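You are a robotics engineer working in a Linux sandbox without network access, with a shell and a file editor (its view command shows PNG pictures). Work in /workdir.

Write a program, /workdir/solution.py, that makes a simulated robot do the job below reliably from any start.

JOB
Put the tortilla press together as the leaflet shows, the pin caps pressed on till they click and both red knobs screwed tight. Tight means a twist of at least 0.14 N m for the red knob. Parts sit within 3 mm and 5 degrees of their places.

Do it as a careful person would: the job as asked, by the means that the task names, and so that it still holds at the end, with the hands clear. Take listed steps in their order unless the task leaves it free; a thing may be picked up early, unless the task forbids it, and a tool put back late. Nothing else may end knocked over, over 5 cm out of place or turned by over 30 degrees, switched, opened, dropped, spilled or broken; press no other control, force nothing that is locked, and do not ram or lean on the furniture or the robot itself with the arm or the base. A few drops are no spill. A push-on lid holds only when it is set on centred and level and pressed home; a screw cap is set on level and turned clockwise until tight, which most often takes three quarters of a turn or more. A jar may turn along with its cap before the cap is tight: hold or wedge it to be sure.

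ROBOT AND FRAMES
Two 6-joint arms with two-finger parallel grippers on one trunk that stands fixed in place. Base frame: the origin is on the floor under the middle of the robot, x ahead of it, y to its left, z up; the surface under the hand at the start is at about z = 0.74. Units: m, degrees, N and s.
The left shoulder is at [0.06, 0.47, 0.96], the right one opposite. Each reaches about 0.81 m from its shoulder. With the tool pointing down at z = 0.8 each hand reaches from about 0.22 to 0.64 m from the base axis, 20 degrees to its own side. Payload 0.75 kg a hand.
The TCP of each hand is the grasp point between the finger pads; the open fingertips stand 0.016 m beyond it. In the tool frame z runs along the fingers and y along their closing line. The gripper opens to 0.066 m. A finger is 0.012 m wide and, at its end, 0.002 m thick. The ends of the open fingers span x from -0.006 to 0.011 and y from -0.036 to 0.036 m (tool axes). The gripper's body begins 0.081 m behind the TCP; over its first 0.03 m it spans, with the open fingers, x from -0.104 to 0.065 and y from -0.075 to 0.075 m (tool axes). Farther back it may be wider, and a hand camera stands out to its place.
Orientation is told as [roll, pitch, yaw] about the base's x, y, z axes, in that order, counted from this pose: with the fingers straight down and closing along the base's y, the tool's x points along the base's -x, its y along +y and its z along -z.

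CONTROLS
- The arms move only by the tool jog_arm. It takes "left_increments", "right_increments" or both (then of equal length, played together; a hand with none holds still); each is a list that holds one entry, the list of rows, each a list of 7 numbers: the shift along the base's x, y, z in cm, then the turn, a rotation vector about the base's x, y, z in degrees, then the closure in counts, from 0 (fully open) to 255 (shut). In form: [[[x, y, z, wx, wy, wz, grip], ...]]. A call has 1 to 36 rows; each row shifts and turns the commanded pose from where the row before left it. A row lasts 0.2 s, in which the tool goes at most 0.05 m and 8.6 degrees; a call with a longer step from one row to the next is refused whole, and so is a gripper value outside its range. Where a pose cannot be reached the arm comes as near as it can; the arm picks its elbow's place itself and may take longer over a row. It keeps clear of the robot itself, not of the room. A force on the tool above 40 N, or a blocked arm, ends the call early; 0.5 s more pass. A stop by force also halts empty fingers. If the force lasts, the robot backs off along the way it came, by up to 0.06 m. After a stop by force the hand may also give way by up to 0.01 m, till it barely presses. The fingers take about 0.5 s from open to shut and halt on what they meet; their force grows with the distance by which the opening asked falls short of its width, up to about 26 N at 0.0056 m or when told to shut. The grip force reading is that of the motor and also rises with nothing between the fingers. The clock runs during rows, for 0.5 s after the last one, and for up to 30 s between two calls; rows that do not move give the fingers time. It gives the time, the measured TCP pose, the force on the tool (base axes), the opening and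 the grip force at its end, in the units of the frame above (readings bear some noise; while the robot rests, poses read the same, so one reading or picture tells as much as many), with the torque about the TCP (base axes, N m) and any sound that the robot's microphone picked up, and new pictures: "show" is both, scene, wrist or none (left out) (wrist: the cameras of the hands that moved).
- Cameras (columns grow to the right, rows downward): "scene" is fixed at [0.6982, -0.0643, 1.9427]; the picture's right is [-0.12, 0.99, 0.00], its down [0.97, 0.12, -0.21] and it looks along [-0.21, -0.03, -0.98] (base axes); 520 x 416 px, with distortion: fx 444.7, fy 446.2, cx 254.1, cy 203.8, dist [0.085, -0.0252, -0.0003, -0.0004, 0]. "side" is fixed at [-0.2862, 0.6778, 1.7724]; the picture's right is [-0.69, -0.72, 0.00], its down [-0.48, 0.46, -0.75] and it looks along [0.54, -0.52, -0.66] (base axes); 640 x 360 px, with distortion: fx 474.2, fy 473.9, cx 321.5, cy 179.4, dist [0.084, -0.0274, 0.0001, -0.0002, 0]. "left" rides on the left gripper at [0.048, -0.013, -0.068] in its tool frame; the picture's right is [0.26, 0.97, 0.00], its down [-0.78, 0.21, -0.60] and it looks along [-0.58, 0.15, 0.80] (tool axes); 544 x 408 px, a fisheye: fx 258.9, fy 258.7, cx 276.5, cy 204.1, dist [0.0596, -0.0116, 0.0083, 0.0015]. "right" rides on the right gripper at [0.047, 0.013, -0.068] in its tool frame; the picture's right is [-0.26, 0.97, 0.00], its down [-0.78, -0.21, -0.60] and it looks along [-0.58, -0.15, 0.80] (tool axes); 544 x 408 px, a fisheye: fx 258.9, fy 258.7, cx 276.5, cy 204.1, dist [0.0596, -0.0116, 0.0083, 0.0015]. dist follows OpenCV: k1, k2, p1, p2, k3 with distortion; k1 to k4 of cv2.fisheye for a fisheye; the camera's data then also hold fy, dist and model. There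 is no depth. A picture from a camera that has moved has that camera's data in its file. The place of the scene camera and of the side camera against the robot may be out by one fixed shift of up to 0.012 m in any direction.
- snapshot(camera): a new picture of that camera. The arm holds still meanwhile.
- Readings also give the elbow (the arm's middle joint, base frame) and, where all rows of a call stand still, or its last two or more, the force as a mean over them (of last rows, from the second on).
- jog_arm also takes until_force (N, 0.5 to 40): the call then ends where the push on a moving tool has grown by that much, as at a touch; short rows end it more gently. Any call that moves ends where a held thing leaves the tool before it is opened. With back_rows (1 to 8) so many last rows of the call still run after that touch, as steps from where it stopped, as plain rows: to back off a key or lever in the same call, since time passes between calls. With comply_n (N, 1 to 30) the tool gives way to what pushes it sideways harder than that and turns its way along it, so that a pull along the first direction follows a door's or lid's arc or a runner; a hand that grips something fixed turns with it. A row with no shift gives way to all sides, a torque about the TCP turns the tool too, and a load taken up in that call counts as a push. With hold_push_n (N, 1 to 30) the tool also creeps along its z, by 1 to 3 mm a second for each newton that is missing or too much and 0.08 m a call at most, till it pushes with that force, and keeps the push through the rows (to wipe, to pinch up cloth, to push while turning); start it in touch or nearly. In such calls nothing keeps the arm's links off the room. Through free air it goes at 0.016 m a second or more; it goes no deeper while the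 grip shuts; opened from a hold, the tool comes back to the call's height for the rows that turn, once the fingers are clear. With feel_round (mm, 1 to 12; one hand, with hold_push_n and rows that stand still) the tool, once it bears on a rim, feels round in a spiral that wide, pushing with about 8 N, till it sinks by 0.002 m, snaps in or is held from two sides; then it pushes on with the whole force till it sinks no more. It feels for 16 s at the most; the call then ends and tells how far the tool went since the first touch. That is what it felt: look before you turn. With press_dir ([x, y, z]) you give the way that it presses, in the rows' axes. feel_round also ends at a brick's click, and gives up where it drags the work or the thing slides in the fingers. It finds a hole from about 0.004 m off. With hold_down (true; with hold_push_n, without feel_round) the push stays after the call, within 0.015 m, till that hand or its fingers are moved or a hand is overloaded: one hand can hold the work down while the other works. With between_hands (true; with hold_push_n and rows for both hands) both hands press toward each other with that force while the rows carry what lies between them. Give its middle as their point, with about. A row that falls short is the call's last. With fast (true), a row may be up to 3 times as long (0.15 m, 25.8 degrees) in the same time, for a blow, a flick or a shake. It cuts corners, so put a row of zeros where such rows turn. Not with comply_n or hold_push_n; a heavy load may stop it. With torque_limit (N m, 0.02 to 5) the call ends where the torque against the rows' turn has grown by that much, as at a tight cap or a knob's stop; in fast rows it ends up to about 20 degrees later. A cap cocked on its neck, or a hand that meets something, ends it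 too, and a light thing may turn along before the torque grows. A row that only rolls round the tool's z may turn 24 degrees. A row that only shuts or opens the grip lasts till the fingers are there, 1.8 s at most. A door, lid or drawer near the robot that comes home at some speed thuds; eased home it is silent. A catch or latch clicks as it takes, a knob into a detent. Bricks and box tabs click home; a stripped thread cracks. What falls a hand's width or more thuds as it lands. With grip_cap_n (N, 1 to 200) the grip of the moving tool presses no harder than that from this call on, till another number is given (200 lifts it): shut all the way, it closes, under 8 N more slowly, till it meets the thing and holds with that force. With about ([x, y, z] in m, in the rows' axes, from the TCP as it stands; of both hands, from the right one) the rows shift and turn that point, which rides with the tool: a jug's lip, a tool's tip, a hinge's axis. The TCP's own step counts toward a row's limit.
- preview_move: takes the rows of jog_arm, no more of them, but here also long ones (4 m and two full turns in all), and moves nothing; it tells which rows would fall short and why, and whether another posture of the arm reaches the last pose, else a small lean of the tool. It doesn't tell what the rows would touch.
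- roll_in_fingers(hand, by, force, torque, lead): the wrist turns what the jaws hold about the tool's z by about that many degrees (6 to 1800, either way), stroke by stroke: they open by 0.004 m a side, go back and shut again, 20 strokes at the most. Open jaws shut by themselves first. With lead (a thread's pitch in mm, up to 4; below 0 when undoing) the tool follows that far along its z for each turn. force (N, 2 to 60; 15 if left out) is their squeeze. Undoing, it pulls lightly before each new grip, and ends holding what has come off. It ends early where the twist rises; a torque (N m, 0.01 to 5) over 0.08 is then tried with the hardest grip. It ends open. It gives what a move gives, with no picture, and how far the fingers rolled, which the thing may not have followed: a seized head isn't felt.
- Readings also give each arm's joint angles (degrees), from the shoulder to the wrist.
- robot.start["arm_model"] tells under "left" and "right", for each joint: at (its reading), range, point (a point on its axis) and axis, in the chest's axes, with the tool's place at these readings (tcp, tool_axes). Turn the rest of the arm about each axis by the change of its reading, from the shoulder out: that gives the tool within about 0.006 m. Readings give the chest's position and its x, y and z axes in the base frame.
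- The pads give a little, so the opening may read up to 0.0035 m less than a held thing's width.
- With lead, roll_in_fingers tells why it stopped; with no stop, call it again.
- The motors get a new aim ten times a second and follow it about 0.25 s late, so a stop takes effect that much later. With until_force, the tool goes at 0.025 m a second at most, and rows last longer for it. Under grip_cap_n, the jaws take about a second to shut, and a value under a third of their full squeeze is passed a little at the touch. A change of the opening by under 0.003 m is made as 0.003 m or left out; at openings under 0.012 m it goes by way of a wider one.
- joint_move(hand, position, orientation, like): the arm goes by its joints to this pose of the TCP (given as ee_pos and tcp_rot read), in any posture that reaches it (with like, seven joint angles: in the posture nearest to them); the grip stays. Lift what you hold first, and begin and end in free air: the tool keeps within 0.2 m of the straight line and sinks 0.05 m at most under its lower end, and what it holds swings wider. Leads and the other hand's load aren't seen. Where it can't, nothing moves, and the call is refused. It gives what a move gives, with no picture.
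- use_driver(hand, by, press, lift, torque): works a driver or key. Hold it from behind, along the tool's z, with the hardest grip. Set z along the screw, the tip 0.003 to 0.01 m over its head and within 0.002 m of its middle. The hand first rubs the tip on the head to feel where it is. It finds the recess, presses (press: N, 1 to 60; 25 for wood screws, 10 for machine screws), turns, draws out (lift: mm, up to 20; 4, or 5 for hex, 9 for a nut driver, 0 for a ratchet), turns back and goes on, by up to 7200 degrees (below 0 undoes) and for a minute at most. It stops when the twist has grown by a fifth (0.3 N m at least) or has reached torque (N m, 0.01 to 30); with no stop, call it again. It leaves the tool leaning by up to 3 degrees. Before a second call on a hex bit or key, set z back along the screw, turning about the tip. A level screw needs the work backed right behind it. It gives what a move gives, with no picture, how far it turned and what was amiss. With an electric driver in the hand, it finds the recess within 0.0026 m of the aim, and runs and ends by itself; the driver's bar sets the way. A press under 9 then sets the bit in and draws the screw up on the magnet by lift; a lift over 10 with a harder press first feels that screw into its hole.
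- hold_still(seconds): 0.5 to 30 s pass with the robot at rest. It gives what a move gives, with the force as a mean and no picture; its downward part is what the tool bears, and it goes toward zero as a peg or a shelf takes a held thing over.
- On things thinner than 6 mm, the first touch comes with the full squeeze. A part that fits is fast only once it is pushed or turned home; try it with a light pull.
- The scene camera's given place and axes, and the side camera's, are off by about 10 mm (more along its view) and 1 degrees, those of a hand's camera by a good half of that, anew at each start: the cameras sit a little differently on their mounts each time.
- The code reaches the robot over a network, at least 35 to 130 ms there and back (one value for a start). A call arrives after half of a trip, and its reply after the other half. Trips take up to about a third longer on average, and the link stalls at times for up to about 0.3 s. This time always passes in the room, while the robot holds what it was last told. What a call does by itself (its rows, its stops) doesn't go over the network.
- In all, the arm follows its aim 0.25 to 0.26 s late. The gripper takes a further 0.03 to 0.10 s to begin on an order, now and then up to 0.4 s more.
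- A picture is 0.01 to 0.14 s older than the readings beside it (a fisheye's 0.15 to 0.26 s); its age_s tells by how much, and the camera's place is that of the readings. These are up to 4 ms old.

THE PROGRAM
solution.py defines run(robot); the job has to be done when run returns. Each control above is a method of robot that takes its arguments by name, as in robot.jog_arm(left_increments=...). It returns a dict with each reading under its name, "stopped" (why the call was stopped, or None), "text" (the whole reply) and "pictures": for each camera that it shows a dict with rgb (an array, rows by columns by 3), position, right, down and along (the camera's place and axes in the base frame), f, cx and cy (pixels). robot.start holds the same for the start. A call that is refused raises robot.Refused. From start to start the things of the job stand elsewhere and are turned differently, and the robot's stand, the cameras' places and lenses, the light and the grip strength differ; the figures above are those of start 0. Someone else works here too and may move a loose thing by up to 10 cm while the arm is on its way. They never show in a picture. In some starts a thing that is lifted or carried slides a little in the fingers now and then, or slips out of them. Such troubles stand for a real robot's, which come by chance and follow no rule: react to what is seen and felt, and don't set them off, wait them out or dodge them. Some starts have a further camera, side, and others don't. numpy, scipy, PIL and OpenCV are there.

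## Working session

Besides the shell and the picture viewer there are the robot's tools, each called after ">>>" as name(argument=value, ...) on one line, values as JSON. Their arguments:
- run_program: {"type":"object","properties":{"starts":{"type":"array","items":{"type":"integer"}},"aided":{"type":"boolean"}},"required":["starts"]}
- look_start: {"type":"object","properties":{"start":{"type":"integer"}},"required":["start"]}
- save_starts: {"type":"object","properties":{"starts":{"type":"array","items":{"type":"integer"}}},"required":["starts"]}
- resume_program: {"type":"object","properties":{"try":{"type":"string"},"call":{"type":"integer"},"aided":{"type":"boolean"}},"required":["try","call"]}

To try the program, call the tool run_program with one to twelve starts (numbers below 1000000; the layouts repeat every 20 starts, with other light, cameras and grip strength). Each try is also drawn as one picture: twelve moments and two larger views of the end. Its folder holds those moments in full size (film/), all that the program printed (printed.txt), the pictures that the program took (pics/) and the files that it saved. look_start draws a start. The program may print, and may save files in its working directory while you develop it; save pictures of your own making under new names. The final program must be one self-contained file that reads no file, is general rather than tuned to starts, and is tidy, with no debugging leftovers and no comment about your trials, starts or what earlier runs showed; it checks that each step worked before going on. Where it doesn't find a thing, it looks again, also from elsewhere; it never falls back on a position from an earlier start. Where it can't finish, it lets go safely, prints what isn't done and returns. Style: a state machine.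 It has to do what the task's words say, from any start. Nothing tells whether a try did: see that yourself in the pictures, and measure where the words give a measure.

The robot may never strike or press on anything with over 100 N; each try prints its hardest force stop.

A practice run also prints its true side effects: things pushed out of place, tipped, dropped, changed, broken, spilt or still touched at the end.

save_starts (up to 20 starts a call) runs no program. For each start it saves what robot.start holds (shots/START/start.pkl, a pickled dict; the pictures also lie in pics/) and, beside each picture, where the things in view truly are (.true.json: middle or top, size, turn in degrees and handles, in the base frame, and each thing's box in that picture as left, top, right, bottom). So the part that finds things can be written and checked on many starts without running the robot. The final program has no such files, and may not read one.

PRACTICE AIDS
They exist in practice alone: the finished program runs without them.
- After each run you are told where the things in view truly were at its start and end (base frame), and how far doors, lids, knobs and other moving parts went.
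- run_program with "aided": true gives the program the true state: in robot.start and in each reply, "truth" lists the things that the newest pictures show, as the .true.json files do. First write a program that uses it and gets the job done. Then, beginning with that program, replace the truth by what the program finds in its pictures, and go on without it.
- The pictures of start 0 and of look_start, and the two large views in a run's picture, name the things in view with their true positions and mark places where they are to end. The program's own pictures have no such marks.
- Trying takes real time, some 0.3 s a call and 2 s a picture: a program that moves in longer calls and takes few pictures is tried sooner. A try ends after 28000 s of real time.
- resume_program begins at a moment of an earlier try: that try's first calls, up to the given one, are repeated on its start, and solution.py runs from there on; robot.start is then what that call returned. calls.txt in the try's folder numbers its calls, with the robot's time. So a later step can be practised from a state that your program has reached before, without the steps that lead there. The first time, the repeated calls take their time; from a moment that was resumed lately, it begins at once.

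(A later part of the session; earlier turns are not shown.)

```bash
cd /workdir && cat src/h_skills.py && sed -n 1,120p src/b_shapes.py
```

```text
# ---------------------------------------------------------------- looking, taking and putting

SURVEY = ((0.34, 0.16, 0.95, -45, 10), (0.48, 0.21, 0.95, -90, 20), (0.33, 0.13, 0.97, 20, 0),
          (0.45, 0.30, 0.98, 0, 22), (0.30, 0.38, 0.95, -15, -12), (0.42, 0.36, 0.96, -55, 5))


def swung(T, a, b, centre):
    """T turned about `centre` the shortest way that takes the direction a to b."""
    axis = np.cross(a, b)
    return turned(T, unit(axis), math.degrees(math.atan2(norm(axis), a @ b)), centre)


class Skills:
    """What the hands can do with loose parts."""

    def __init__(self, robot):
        self.rig = Rig(robot)
        self.world, self.arms = self.rig.world, self.rig.arms
        self.planner, self.base = Planner(self.world), self.world.of_kind("base")[0]

    def other(self, arm):
        return self.arms[SIDES[arm.side == "left"]]

    def park(self):
        """Bring both hands home; one that is hemmed in, or was held up last, waits for the other."""
        turns = sorted(self.arms.values(), key=lambda arm: arm in self.rig.stuck)
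        for arm in turns * 2:
            if arm.error(arm.home) > 0.03:
                arm.try_travel(arm.home, FULL_OPENING)
        for arm in turns:
            arm.park()

    def look(self, *cameras):
        """Take pictures and follow all parts in them. Returns the parts that were seen, and what they sit on."""
        seen, world = set(), self.world

        def turn_in_line(part):
            return part.parent in world.hands.values(), part.kind in ("plate", "lever") and part.parent is not None

        for picture in self.rig.shoot(*cameras):
            before = dev_before(world)  #D
            fits = world.observe(picture, sorted(world.parts[1:], key=turn_in_line))
            seen |= {p for part, edges in fits.items() if edges.taken for p in (part, part.parent)}
            dev_overlay(world, picture, fits, before)  #D
        return seen

    def sweep(self, jitter=0.0):
        """Pictures of the whole table from both hands."""
        pictures = []
        for place in SURVEY:
            x, y, z, yaw, lean = place + self.world.rng.uniform(-1, 1, 5) * (0.02, 0.01, 0, 25, 4) * jitter
            goals = {arm: frame((x, y * arm.sign, z), tool_axes(yaw * arm.sign, lean)) for arm in self.arms.values()}
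            self.rig.play({arm: arm.rows(arm.between(arm.posture(), arm.solve(T))) for arm, T in goals.items()})
            pictures += self.rig.shoot(*SIDES)
        return pictures

    def watch(self, targets, toward=None, arms=None, distance=0.17, extra=()):
        """Bring a free hand's camera to where it sees these points. Returns the arm, or None."""
        for _ in range(3):
            options = [(*self.planner.viewpoint(arm, targets, toward, distance, extra), arm) for arm in arms or self.arms.values()]
            cost, T, arm = min(options, key=lambda option: option[0])
            note("watch", arm.side, "%.1f" % cost)  #D
            if cost < NEVER and arm.try_travel(T):
                return arm
        return None

    def sight(self, arm, part):
        """Look at a part with this hand's camera, to be sure where it is."""
        for _ in range(2):
            if part in self.look(arm.side):
                return
            if part.doubt >= 2:
                break
        part.doubt, part.known = max(part.doubt, 2), part.parent is not None or part is self.base
        raise Trouble(f"the {part.kind} isn't where it was")

    def reach_for(self, arm, part, grasp, taken=np.eye(4), spare=0.018, widest=0.0):
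        """Bring the open fingers round a part, and shut them. Tells whether they lie flat on it; if they don't,
        they may still stand as far apart as `widest`."""
        direction = part.pose()[:3, 0]

        def target():
            if part.pose()[:3, 0] @ direction < 0:
                raise Trouble(f"the {part.kind} lies the other way round")
            return part.pose() @ taken @ grasp.tool

        arm.travel(backed(target(), 0.055), grasp.width + spare)
        self.sight(arm, part)
        arm.line(backed(target(), 0.022))
        self.sight(arm, part)
        arm.settle(backed(target(), 0.022), 0.002)
        if arm.error(backed(target(), 0.022)) > 0.007:
            self.rig.in_step = False
            raise Trouble(f"the {arm.side} hand doesn't get to the {part.kind}")
        arm.line(target(), 0.008)
        arm.settle(target(), 0.0012, tries=2)
        arm.grip(0.0)
        note("gripped", part.kind, "%.1f" % (arm.width() * 1000), "force", self.rig.reply[arm.side + "_gripper_force"])  #D
        square = -0.0055 < arm.width() - grasp.width < 0.003
        if not square and not 0.015 < arm.width() < widest:
            self.let_go(arm, grasp.width + spare)
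            self.world.loosen(part, TABLE_PLAY)
            raise Trouble(f"the {part.kind} wasn't gripped squarely")
        return square

    def grab(self, arm, part, grasp, taken):
        """Take hold of a part; from now on it is followed in the hand's frame."""
        askew = min(angle(taken, alike) for alike in ALIKE[part.kind]) > 5
        widest = 0.039 if askew else 0.043 * (part.shape in LEVERS[1:])
        square = self.reach_for(arm, part, grasp, taken, 0.028 if widest else 0.018, widest)
        local = inv(arm.pose()) @ part.pose()
        if square:
            local = local @ taken
            local = swung(local, local[:3, :3] @ grasp.tool[:3, 1], Y, apply(local, grasp.point))
        local = shifted(local, -Y * apply(local, grasp.point)[1])
        cover = self.in_fingers(part, local, (3 if askew else 1.2, 0.6, 1.0), (0.8, 1.5, 1.2))
        spin_about_upright = np.r_[0, 0, 0, local[:3, 2]] * math.radians(8 * askew)
        self.world.put(part, arm.node, local, cover + np.outer(spin_about_upright, spin_about_upright),
                       self.in_fingers(part, local, (3, 0.2, 3), (1, 6, 1)))
        arm.held, arm.grasp, arm.least_width = part, grasp, min(arm.width() - 0.006, 0.016)

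    def pick_up(self, arm, part, grasp, taken):
        self.grab(arm, part, grasp, taken)
        arm.unsettle(part.shape.bound[3] * 4)
        start = arm.pose()
        arm.line(lifted(start, 0.03))
        self.check_hold(arm)
        if arm.pose()[2, 3] < start[2, 3] + 0.012:
            self.planner.most_moment -= 0.7 * (part.kind == "plate")
            arm.restart(arm.aim)
            raise Trouble(f"the {arm.side} hand can't lift the {part.kind} there")

    @staticmethod
    def in_fingers(part, local, mm, degrees):
        cover = about(CONTACT, local[:3, 3], sigmas(mm, degrees))
        if part.kind in ("knob", "pin"):
            axis = np.r_[0, 0, 0, local[:3, 2 if part.kind == "knob" else 0]]
            keep = np.eye(6) - np.outer(axis, axis)
            cover = keep @ cover @ keep
        return cover

    def check_hold(self, arm):
        if arm.width() < arm.least_width:
            raise Trouble(f"the {arm.held.kind} slipped out of the {arm.side} hand")

    def bring(self, arm, T):
        """Carry the held part to the pose T. It may slide in the fingers on the way."""
        arm.travel(T @ inv(arm.held.local))
        self.check_hold(arm)
        self.world.loosen(arm.held, self.in_fingers(arm.held, arm.held.local, (0.6, 0.1, 0.6), (0.2, 1.2, 0.2)))

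    def align(self, arm, goal, cameras, needed, tolerance, point=np.zeros(3), slack=np.zeros(3), tries=4):
        """Look and correct until a point of the held part is where the pose goal() puts it. The `needed` parts have
        to be seen."""
        part, missing = arm.held, set(needed)
        for attempt in range(tries):
            missing -= self.look(*cameras)
            if any(p.doubt >= 2 for p in missing):
                break
            T, spot = goal() @ inv(part.local), apply(part.local, point)
            error = arm.error(T, spot, slack)
            note("align", part.kind, attempt, "%.1f" % (error * 1000), twist_to(arm.pose(), T) * np.r_[[1000] * 3, [57.3] * 3], [p.kind for p in missing])  #D
            if error > tolerance:
                arm.line(T)
                arm.settle(T, tolerance, spot, slack)
            if error < 3 * tolerance and not missing:
                return
        if missing:
            raise Trouble("can't make out the " + " and the ".join(p.kind for p in missing))

    def let_go(self, arm, opening, force=np.zeros(3)):
        arm.relax(force)
        arm.grip(min(opening, FULL_OPENING))
        arm.line(backed(arm.pose(), 0.05), strict=False)

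    def release(self, arm, parent, local, sigma, play=TABLE_PLAY, force=np.zeros(3)):
        """Open the hand, leaving the held part at this pose in the parent's frame."""
        part = arm.held
        arm.unsettle(part.shape.bound[3] * 4)
        self.world.put(part, parent, local, sigma, play)
        arm.held = None
        self.let_go(arm, max(arm.grasp.width, arm.width()) + 0.016, force)
        return part

    def put_down(self, arm, way):
        """Put the held part on the table; it stays turned as it lies in the fingers."""
        self.bring(arm, way[-1] @ arm.grasp.tool @ arm.held.local)

        def place():
            T = way[0] @ arm.grasp.tool @ arm.held.local
            return turned(way[0], Z, heading(T[:3, 0]) - heading(way[0][:3, 0]), way[0][:3, 3])

        self.align(arm, lambda: lifted(place(), 0.012), [arm.side], [], 0.003, tries=2)
        self.stand(arm, place())

    def stand(self, arm, place):
        """Lower the held part onto the table and let go of it."""
        arm.line(lifted(place, -0.001) @ inv(arm.held.local), 0.005, free=False)
        if arm.held.pose()[2, 3] > place[2, 3] + 0.003:
            arm.push(place @ inv(arm.held.local), -Z * 2)
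        if arm.held.pose()[2, 3] > place[2, 3] + 0.006:
            arm.line(lifted(arm.pose(), 0.03), free=False)
            raise Trouble(f"the {arm.held.kind} doesn't get down to the table")
        T = shifted(place, (arm.held.pose() - place)[:3, 3] * (1, 1, 0))
        self.sight(arm, self.release(arm, None, T, sigmas((2, 2, 0.2), (0.1, 0.1, 3))))

    def tip_over(self, arm, way):
        """Set the held lever on a long edge, rolled so far that it falls on its next side as the hand draws off."""
        lever = arm.held
        self.bring(arm, way[-1])
        self.align(arm, lambda: lifted(way[0], 0.006), [arm.side], [], 0.002, tries=2)
        arm.push(lifted(way[0], -0.005) @ inv(lever.local), -Z * 2)
        arm.held, lever.known, lever.parent = None, False, None
        arm.relax()
        arm.grip(arm.width() + 0.006)
        arm.line(shifted(arm.pose(), unit(arm.pose()[:3, 2] * (-1, -1, -0.5)) * 0.035), 0.005, free=False, strict=False)
        arm.line(lifted(arm.pose(), 0.06), strict=False)

    def slide(self, drag):
        """Drag a heavy or distant part over the table."""
        arm, part, grasp, poses, force = self.arms[drag.side], drag.part, drag.grasp, drag.poses, DRAG_FORCES[drag.part.kind]
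        self.reach_for(arm, part, grasp, spare=0.010, widest=grasp.width)
        hold = inv(part.pose()) @ arm.pose()
        offset = twist_to(poses[0], part.pose()) * (1, 1, 0, 0, 0, 1)
        stops = [arm.solve(nudged(T, offset * u) @ hold) for T, u in zip(poses, np.linspace(1, 0, len(poses)))]
        count = math.ceil(max(np.sum(norm(np.diff(poses[:, :3, 3], axis=0), axis=1)) / 0.008, angle(poses[0], poses[-1]) / 2.5)) + 4
        path = np.array([np.interp(eased(count), np.linspace(0, 1, len(stops)), q) for q in np.transpose(stops)]).T
        pulls = unit(np.gradient(arm.chain.pose(path)[:, :3, 3], axis=0)) * force * ramp(np.arange(count), -1, 3)[:, None]
        try:
            self.rig.play({arm: [row for q, pull in zip(path, pulls) for row in arm.rows([q], pull)]}, free=False)
        finally:
            T = arm.pose() @ inv(hold)
            self.world.put(part, None, flat(T[0, 3], T[1, 3], heading(T[:3, 0])),
                           about(T[:3, :3] @ grasp.point, 0, sigmas((5, 5, 0.2), (0.05, 0.05, 8))))
        self.let_go(arm, grasp.width + 0.010)
        self.sight(arm, part)


# ---------------------------------------------------------------- shapes of the parts, in mm

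WOOD, RED, GREEN, PAPER, OTHER, CLOTH = range(6)


def prism(outline, low, high, axis=2):
    return np.vstack([np.insert(np.array(outline, float), axis, h, axis=1) for h in (low, high)])


def block(low, high):
    return np.array(list(itertools.product(*zip(low, high))), float)


def outline(left, right, low, high, below=0.0, above=0.0):
    """A rectangle with its lower and upper corners cut off."""
    lower = [(left, low + below), (left + below, low), (right - below, low), (right, low + below)]
    upper = [(right, high - above), (right - above, high), (left + above, high), (left, high - above)]
    return np.array(lower[:4 if below else 1] + ([] if below else lower[3:]) + (upper if above else upper[1:3]))


def board(profile, half_width, bevel=1.0):
    """A profile in the x-z plane, drawn out along y, with bevelled edges."""
    along = unit(np.roll(profile, -1, 0) - profile)
    inward = np.c_[-along[:, 1], along[:, 0]]
    before = np.roll(inward, 1, 0)
    inner = profile + bevel * (inward + before) / (1 + np.sum(inward * before, 1, keepdims=True))
    return np.vstack([prism(profile, bevel - half_width, half_width - bevel, 1),
                      prism(inner, -half_width, half_width, 1)])


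def lathe(profile, axis, centre=(0, 0, 0), sides=24):
    """A solid of (position, radius) pairs around one axis."""
    a = (np.arange(sides) + 0.5) * 2 * math.pi / sides
    return np.vstack([np.insert(r * np.c_[np.cos(a), np.sin(a)], axis, h, axis=1) for h, r in profile]) + centre


def spread(count):
    return (np.arange(count) * 0.618034 + 0.3) % 1


class Shape:
    """A union of convex pieces, with samples of its edges and of its surface."""

    def __init__(self, pieces, material=None, holes=(), boxes=None, step=1.0, skin=90, rounded=False):
        self.material, self.holes, self.step = material, holes, step / 1000
        self.pieces = [v / 1000 for v, _ in pieces]
        self.colours = [c for _, c in pieces]
        hulls = [ConvexHull(v) for v in self.pieces]
        self.planes = [h.equations[np.unique(h.equations.round(5), axis=0, return_index=True)[1]] for h in hulls]
        self.balls = np.array([self.ball(v) for v in self.pieces])
        self.bound = self.ball(np.vstack(self.pieces))
        spans = np.array(boxes) / 1000 if boxes else np.array([(v.min(0), v.max(0)) for v in self.pieces])
        self.boxes = [(s.mean(0), (s[1] - s[0]) / 2) for s in spans]
        self.boxed = boxes is not None or all(len(p) < 20 for p in self.planes) and material != "paper"
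        if material:
            self.sample_edges(hulls, holes)
            self.sample_skin(hulls, skin)
            self.smooth |= rounded
            self.points = np.vstack([self.skin, self.P[self.rank < 150 / len(self.P)]])

    @staticmethod
    def ball(points):
        centre = (points.min(0) + points.max(0)) / 2
        return np.r_[centre, norm(points - centre, axis=1).max()]

    def sample_edges(self, hulls, holes):
        rows = []
        for hull, colour in zip(hulls, self.colours):
            normals = hull.equations[:, :3]
            for i, k in itertools.product(range(len(normals)), range(3)):
                j = hull.neighbors[i, k]
                if j > i and normals[i] @ normals[j] < 0.9999:
                    a, b = hull.points[np.delete(hull.simplices[i], k)]
                    n = max(1, round(norm(b - a) / self.step))
                    same = np.r_[unit(b - a), normals[i], normals[j], colour]
                    rows.append(np.c_[np.linspace(a, b, 2 * n + 1)[1::2], np.tile(same, (n, 1))])
        E = np.vstack(rows)
        for one, two in ((slice(6, 9), slice(9, 12)), (slice(9, 12), slice(6, 9))):
            n1, n2 = E[:, one], E[:, two]
            onward = unit(n2 - n1 * np.sum(n1 * n2, 1, keepdims=True))
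            E = E[~self.inside(E[:, :3] + 2e-4 * onward - 2e-5 * n1) & ~self.inside(E[:, :3] + 2e-4 * n1 - 2e-5 * onward)]
        solid = len(E)
        for centre, normal, radius, colour in holes:
            ring = unit(lathe([(0, 1)], int(np.argmax(np.abs(normal))), sides=round(6.28e-3 * radius / self.step)))
            same = np.tile(np.r_[normal, normal, colour], (len(ring), 1))
            E = np.vstack([E, np.c_[(centre + ring * radius) / 1000, np.cross(normal, ring), same]])
        self.P, self.T, self.A, self.B = E[:, :3], E[:, 3:6], E[:, 6:9], E[:, 9:12]
        self.colour, self.rank = E[:, 12].astype(int), spread(len(E))
        self.mark = (np.arange(len(E)) >= solid) | (self.colour == OTHER)
        self.smooth = (np.sum(self.A * self.B, 1) > 0.8) & (np.arange(len(E)) < solid)

    def sample_skin(self, hulls, count):
        faces = np.vstack([h.points[h.simplices] for h in hulls])
        normals = np.vstack([h.equations[:, :3] for h in hulls])
        colours = np.concatenate([[c] * len(h.simplices) for h, c in zip(hulls, self.colours)])
        area = norm(np.cross(faces[:, 1] - faces[:, 0], faces[:, 2] - faces[:, 0]), axis=1) / 2
        rng = np.random.default_rng(0)
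        pick = rng.choice(len(area), 20 * count, p=area / area.sum())
        points = np.einsum("ij,ijk->ik", rng.dirichlet(np.ones(3), len(pick)), faces[pick])
        outer = ~self.inside(points + 1e-4 * normals[pick])
        points, pick = points[outer], pick[outer]
        both, chosen, gap = np.c_[points, normals[pick] * 0.15 * self.bound[3]], [], np.inf
        for _ in range(count):
            chosen.append(np.argmax(gap))
            gap = np.minimum(gap, norm(both - both[chosen[-1]], axis=1))
        owner = np.argmin(norm(both[:, None] - both[chosen], axis=2), 1)
        share = np.bincount(owner, minlength=count) * area.sum() / len(outer)
        self.skin, self.skin_colour = points[chosen], colours[pick[chosen]]
        self.skin_area = normals[pick[chosen]] * share[:, None]

    def inside(self, points):
        return np.any([(points @ p[:, :3].T + p[:, 3]).max(1) < 0 for p in self.planes], 0)

    def distance(self, points):
        """Signed distance of points from the shape, on the safe side."""
        if not self.boxed:
            return np.min([(points @ p[:, :3].T + p[:, 3]).max(1) for p in self.planes], 0)
        gaps = [np.abs(points - centre) - half for centre, half in self.boxes]
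        return np.min([norm(np.maximum(g, 0), axis=1) + np.minimum(g.max(1), 0) for g in gaps], 0)
```

View /workdir/start0/pics/000_scene.png

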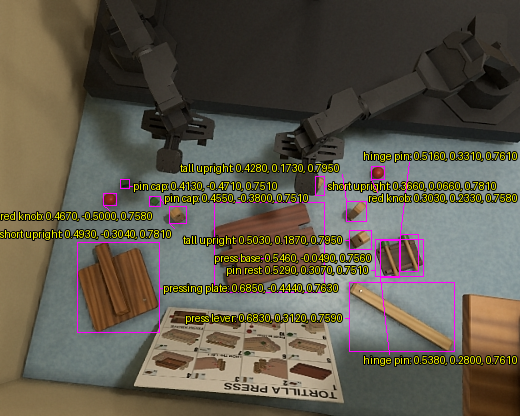

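```bash
cd /workdir && sed -n 120,232p src/b_shapes.py; ls runs | tail -12; ls runs/$(ls runs | tail -1); cat shots/0/pics/*scene.true.json 2>/dev/null | head -c 3000
```

```text
    def cast(self, origin, rays):
        """Distance along each unit ray to the shape; infinite where it misses."""
        found = np.full(len(rays), np.inf)
        to = self.balls[:, :3] - origin
        ahead = rays @ to.T
        near = (np.sum(to * to, 1) - np.maximum(ahead, 0) ** 2 < self.balls[:, 3] ** 2)
        for k in np.flatnonzero(near.any(0)):
            planes, which = self.planes[k], np.flatnonzero(near[:, k])
            slope = rays[which] @ planes[:, :3].T
            t = -(planes[:, :3] @ origin + planes[:, 3]) / np.where(np.abs(slope) < 1e-12, 1e-12, slope)
            enter, leave = np.where(slope < 0, t, 0).max(1), np.where(slope < 0, np.inf, t).min(1)
            found[which] = np.minimum(found[which], np.where(np.maximum(enter, 0) < leave, enter, np.inf))
        return found


SLOT_X, SLOT_Y, BASE_TOP = 109.7, 26.5, 31.5
PLATE_STUD, LEVER_STUD = np.array([-55.5, -58, 18]), np.array([120, 0, 28])


def base_shape():
    pieces, inner = [], 94.7
    for low, high, half, flare in ((0, 12, 10.6, 2), (12, BASE_TOP, 6.5, 3)):
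        pieces.append(block((-inner, -90, low), (inner, 90, high)))
        a, b = SLOT_Y - half, SLOT_Y + half
        tongue = [(inner, a), (124, a), (130, a - flare), (inner, -a), (124, -a), (130, flare - a)]
        cheek = [(inner, b), (124, b), (130, b + flare), (130, 82), (122, 90), (inner, 90)]
        pieces += [prism(np.array(tongue) * (sx, 1), low, high) for sx in (1, -1)]
        pieces += [prism(np.array(cheek) * s, low, high) for s in itertools.product((1, -1), repeat=2)]
    boxes = [((-inner, -90, 0), (inner, 90, BASE_TOP))]
    boxes += [((-130, a, 0), (130, b, BASE_TOP)) for a, b in ((-90, -33), (-20, 20), (33, 90))]
    return Shape([(v, WOOD) for v in pieces], "base", boxes=boxes, step=2, skin=220)


def bores(x, z, half_width):
    return [(np.array([x, s * half_width, z]), s * Y, 7.0, WOOD) for s in (1, -1)]


def stud(at):
    return lathe([(0, 2.7), (10, 2.7)], 2, at, 12)


def upright_shape(height):
    pieces = [board(outline(-15, 15, 0, 11), 10), board(outline(-15, 15, 9, 34.5), 6),
              board(outline(-15, 15, 32.5, height, above=6), 10)]
    return Shape([(v, WOOD) for v in pieces], "pale", bores(0, height - 18, 10), skin=140,
                 boxes=[((-15, -10, 0), (15, 10, height))])


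def studded(pieces, at, material, holes, skin, T=np.eye(4)):
    """The plate or the lever, with the stud for its knob."""
    pieces = [(apply(T, v), WOOD) for v in pieces] + [(apply(T, stud(at)), OTHER)]
    holes = [(apply(T, centre), T[:3, :3] @ normal, *more) for centre, normal, *more in holes]
    return Shape(pieces, material, holes, step=1.5, skin=skin, boxes=[(v.min(0), v.max(0)) for v, _ in pieces])


def lever_shape(roll, height):
    """The lever as it lies when it has rolled about its length, its middle at this height over its origin."""
    T = frame(Z * height, turn(Y, -2.25 * (roll == 180)) @ turn(X, roll)) @ frame(-14 * Z)
    shape = studded([board(outline(-140.5, 140.5, 0, 28, 6, 6), 15, 2)], LEVER_STUD, "pale", bores(-126, 14, 15), 200, T)
    shape.roll, shape.height = roll, height / 1000
    return shape


def plate_shape():
    angles = np.radians(np.arange(4)[:, None] * 90 + np.arange(0, 91, 30))
    corners = 75 * np.array([(1, 1), (-1, 1), (-1, -1), (1, -1)])[:, None] + 10 * np.dstack([np.cos(angles), np.sin(angles)])
    slab = board(corners.reshape(-1, 2), 9, 2)[:, [0, 2, 1]] + 9 * Z
    rib = board(np.array([(-70, 15), (85, 15), (85, 46), (-64, 46), (-70, 40)]), 15)
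    tongue = board(np.array([(75, 18.5), (119, 18.5), (125, 24.5), (125, 40), (119, 46), (75, 46)]), 15)
    return studded([slab, rib, tongue], PLATE_STUD, "plate", bores(110, 32, 15), 260)


def rest_shape():
    """The stand on which the pins lie, in the notches of its two rails."""
    end = np.array([(28, 4.3), (50, 4.3), (50, 22), (36, 22), (28, 14.7)])
    profiles = end, end * (-1, 1), outline(-28, 28, 4.3, 22, above=7.6)
    pieces = [prism(outline(-37.5, 37.5, -55, 55, 2, 2), 0, 5.3)] + [prism(p, 25 * s, 32 * s, 0) for p in profiles for s in (1, -1)]
    return Shape([(v, WOOD) for v in pieces], "rest", step=2, boxes=[((-37.5, -55, 0), (37.5, 55, 6)), ((-33, -51, 0), (33, 51, 22))])


CAP_PROFILE = [(h, r / math.cos(math.pi / 8)) for h, r in ((-9, 10.1), (-8.1, 11), (8.1, 11), (9, 10.1))]
KNOB_PROFILE = [(0, 10.7), (17.5, 16.9), (26, 16.5), (32, 12.9), (36, 6.8)]
LEVERS = [lever_shape(*rest) for rest in ((0, 14), (90, 15), (135, 19.1), (180, 19.3), (225, 19.1), (270, 15))]
SHAPES = {
    "leaflet": Shape([(prism([(-97, 0), (55, 265), (97, 0)], -210, 210, 1), PAPER)], "paper", step=4, skin=200),
    "base": base_shape(),
    "plate": plate_shape(),
    "lever": LEVERS[0],
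    "rest": rest_shape(),
    "tall": upright_shape(110),
    "short": upright_shape(82),
    "pin": Shape([(lathe([(-6, 11), (6, 11)], 0), GREEN), (lathe([(6, 5), (90.5, 5), (93, 3)], 0), WOOD)], "dowel"),
    "cap": Shape([(lathe(CAP_PROFILE, 0, sides=8), GREEN)], "green", [(np.array([-9, 0, 0]), -X, 7.0, GREEN)],
                 [((-9, -11, -11), (9, 11, 11))], step=0.7, skin=70),
    "knob": Shape([(lathe(KNOB_PROFILE, 2), RED)], "red", [(np.zeros(3), -Z, 3.5, RED)], skin=70, rounded=True),
}

FINGER = [np.vstack([block((-0.5, 0.3, 18.5), (7.5, 2.7, 19)), block((-20, 4, -33), (19.5, 22.5, -32.5)),
                     block((-26, 7, -55), (18, 27, -49))]),
          lathe([(7, 10.5), (27, 10.5)], 1, (17.5, 0, -50.5), 12), block((-23, 7, -81), (20, 27, -55))]
FINGERS = [Shape([(v * (1, side, 1), OTHER) for v in FINGER]) for side in (1, -1)]
PALM = Shape([(block(*span), OTHER) for span in (
    ((-22, -76, -102), (20, 76, -76)), ((-40, -28, -225), (25, 28, -100)), ((-106, -30, -138), (-40, 30, -93)),
    ((20, -26, -95), (65, 26, -68)))])
LINK = Shape([(block((-30, -30, -25), (30, 30, 325)), OTHER)])
STAND = Shape([(block((-400, -700, 690), (181, 700, 833)), OTHER)]
              + [(block((-25, y - 85, 830), (145, y + 85, 950)), OTHER) for y in (-470, 470)])
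SHELF = Shape([(block((630, 220, 1190), (930, 800, 1330)), OTHER)])
ROOM = [(STAND, np.eye(4)), (SHELF, np.eye(4))]
BERTHS = {kind: Shape([(block((-19, -14, 0), (19, 14, height + 4)), OTHER)]) for kind, height in (("tall", 110), ("short", 82))}


034_start77
034_start79
035_start80
035_start81
035_start82
035_start83
035_start85
035_start87
035_start91
035_start94
035_start96
035_start98
calls.txt
ck
film
film.png
log.pkl
notes.txt
ov
pics
printed.txt
solution.py
{"time_s": 0.0, "things": [{"name": "press base", "centre": [0.546, -0.049, 0.756], "size": [0.26, 0.18, 0.032], "yaw": -67.0, "tilt": 0, "foot_top_z": [0.74, 0.772], "box": [214, 202, 324, 292]}, {"name": "short upright", "centre": [0.366, 0.066, 0.781], "size": [0.03, 0.02, 0.082], "yaw": -24.0, "tilt": 0, "foot_top_z": [0.74, 0.822], "box": [315, 176, 324, 195]}, {"name": "tall upright", "centre": [0.503, 0.187, 0.795], "size": [0.03, 0.02, 0.11], "yaw": 39.0, "tilt": 0, "foot_top_z": [0.74, 0.85], "box": [349, 230, 371, 249]}, {"name": "short upright", "centre": [0.493, -0.304, 0.781], "size": [0.03, 0.02, 0.082], "yaw": 132.0, "tilt": 0, "foot_top_z": [0.74, 0.822], "box": [169, 206, 186, 223]}, {"name": "tall upright", "centre": [0.428, 0.173, 0.795], "size": [0.03, 0.02, 0.11], "yaw": 144.0, "tilt": 0, "foot_top_z": [0.74, 0.85], "box": [346, 201, 366, 221]}, {"name": "pressing plate", "centre": [0.685, -0.444, 0.763], "size": [0.21, 0.17, 0.046], "yaw": -151.0, "tilt": 0, "foot_top_z": [0.74, 0.786], "box": [77, 242, 159, 332]}, {"name": "press lever", "centre": [0.683, 0.312, 0.759], "size": [0.281, 0.03, 0.038], "yaw": -115.0, "tilt": 0, "foot_top_z": [0.74, 0.778], "box": [349, 282, 454, 351]}, {"name": "hinge pin", "centre": [0.516, 0.331, 0.761], "size": [0.022, 0.022, 0.099], "yaw": -67.0, "tilt":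 90, "foot_top_z": [0.75, 0.772], "box": [400, 234, 418, 271]}, {"name": "hinge pin", "centre": [0.538, 0.28, 0.761], "size": [0.022, 0.022, 0.099], "yaw": -67.0, "tilt": 90, "foot_top_z": [0.75, 0.772], "box": [380, 240, 399, 277]}, {"name": "red knob", "centre": [0.467, -0.5, 0.758], "size": [0.034, 0.034, 0.036], "yaw": 153.0, "tilt": 0, "foot_top_z": [0.74, 0.776], "box": [103, 193, 116, 205]}, {"name": "red knob", "centre": [0.303, 0.233, 0.758], "size": [0.034, 0.034, 0.036], "yaw": 66.0, "tilt": 0, "foot_top_z": [0.74, 0.776], "box": [371, 166, 384, 179]}, {"name": "pin cap", "centre": [0.455, -0.38, 0.751], "size": [0.022, 0.022, 0.018], "yaw": -124.0, "tilt": 90, "foot_top_z": [0.74, 0.762], "box": [149, 196, 160, 206]}, {"name": "pin cap", "centre": [0.413, -0.471, 0.751], "size": [0.022, 0.022, 0.018], "yaw": -64.0, "tilt": 90, "foot_top_z": [0.74, 0.762], "box": [120, 179, 129, 188]}, {"name": "pin rest", "centre": [0.529, 0.307, 0.751], "size": [0.11, 0.075, 0.022], "yaw": -67.0, "tilt": 0, "foot_top_z": [0.74, 0.762], "box": [375, 239, 423, 276]}]}
```

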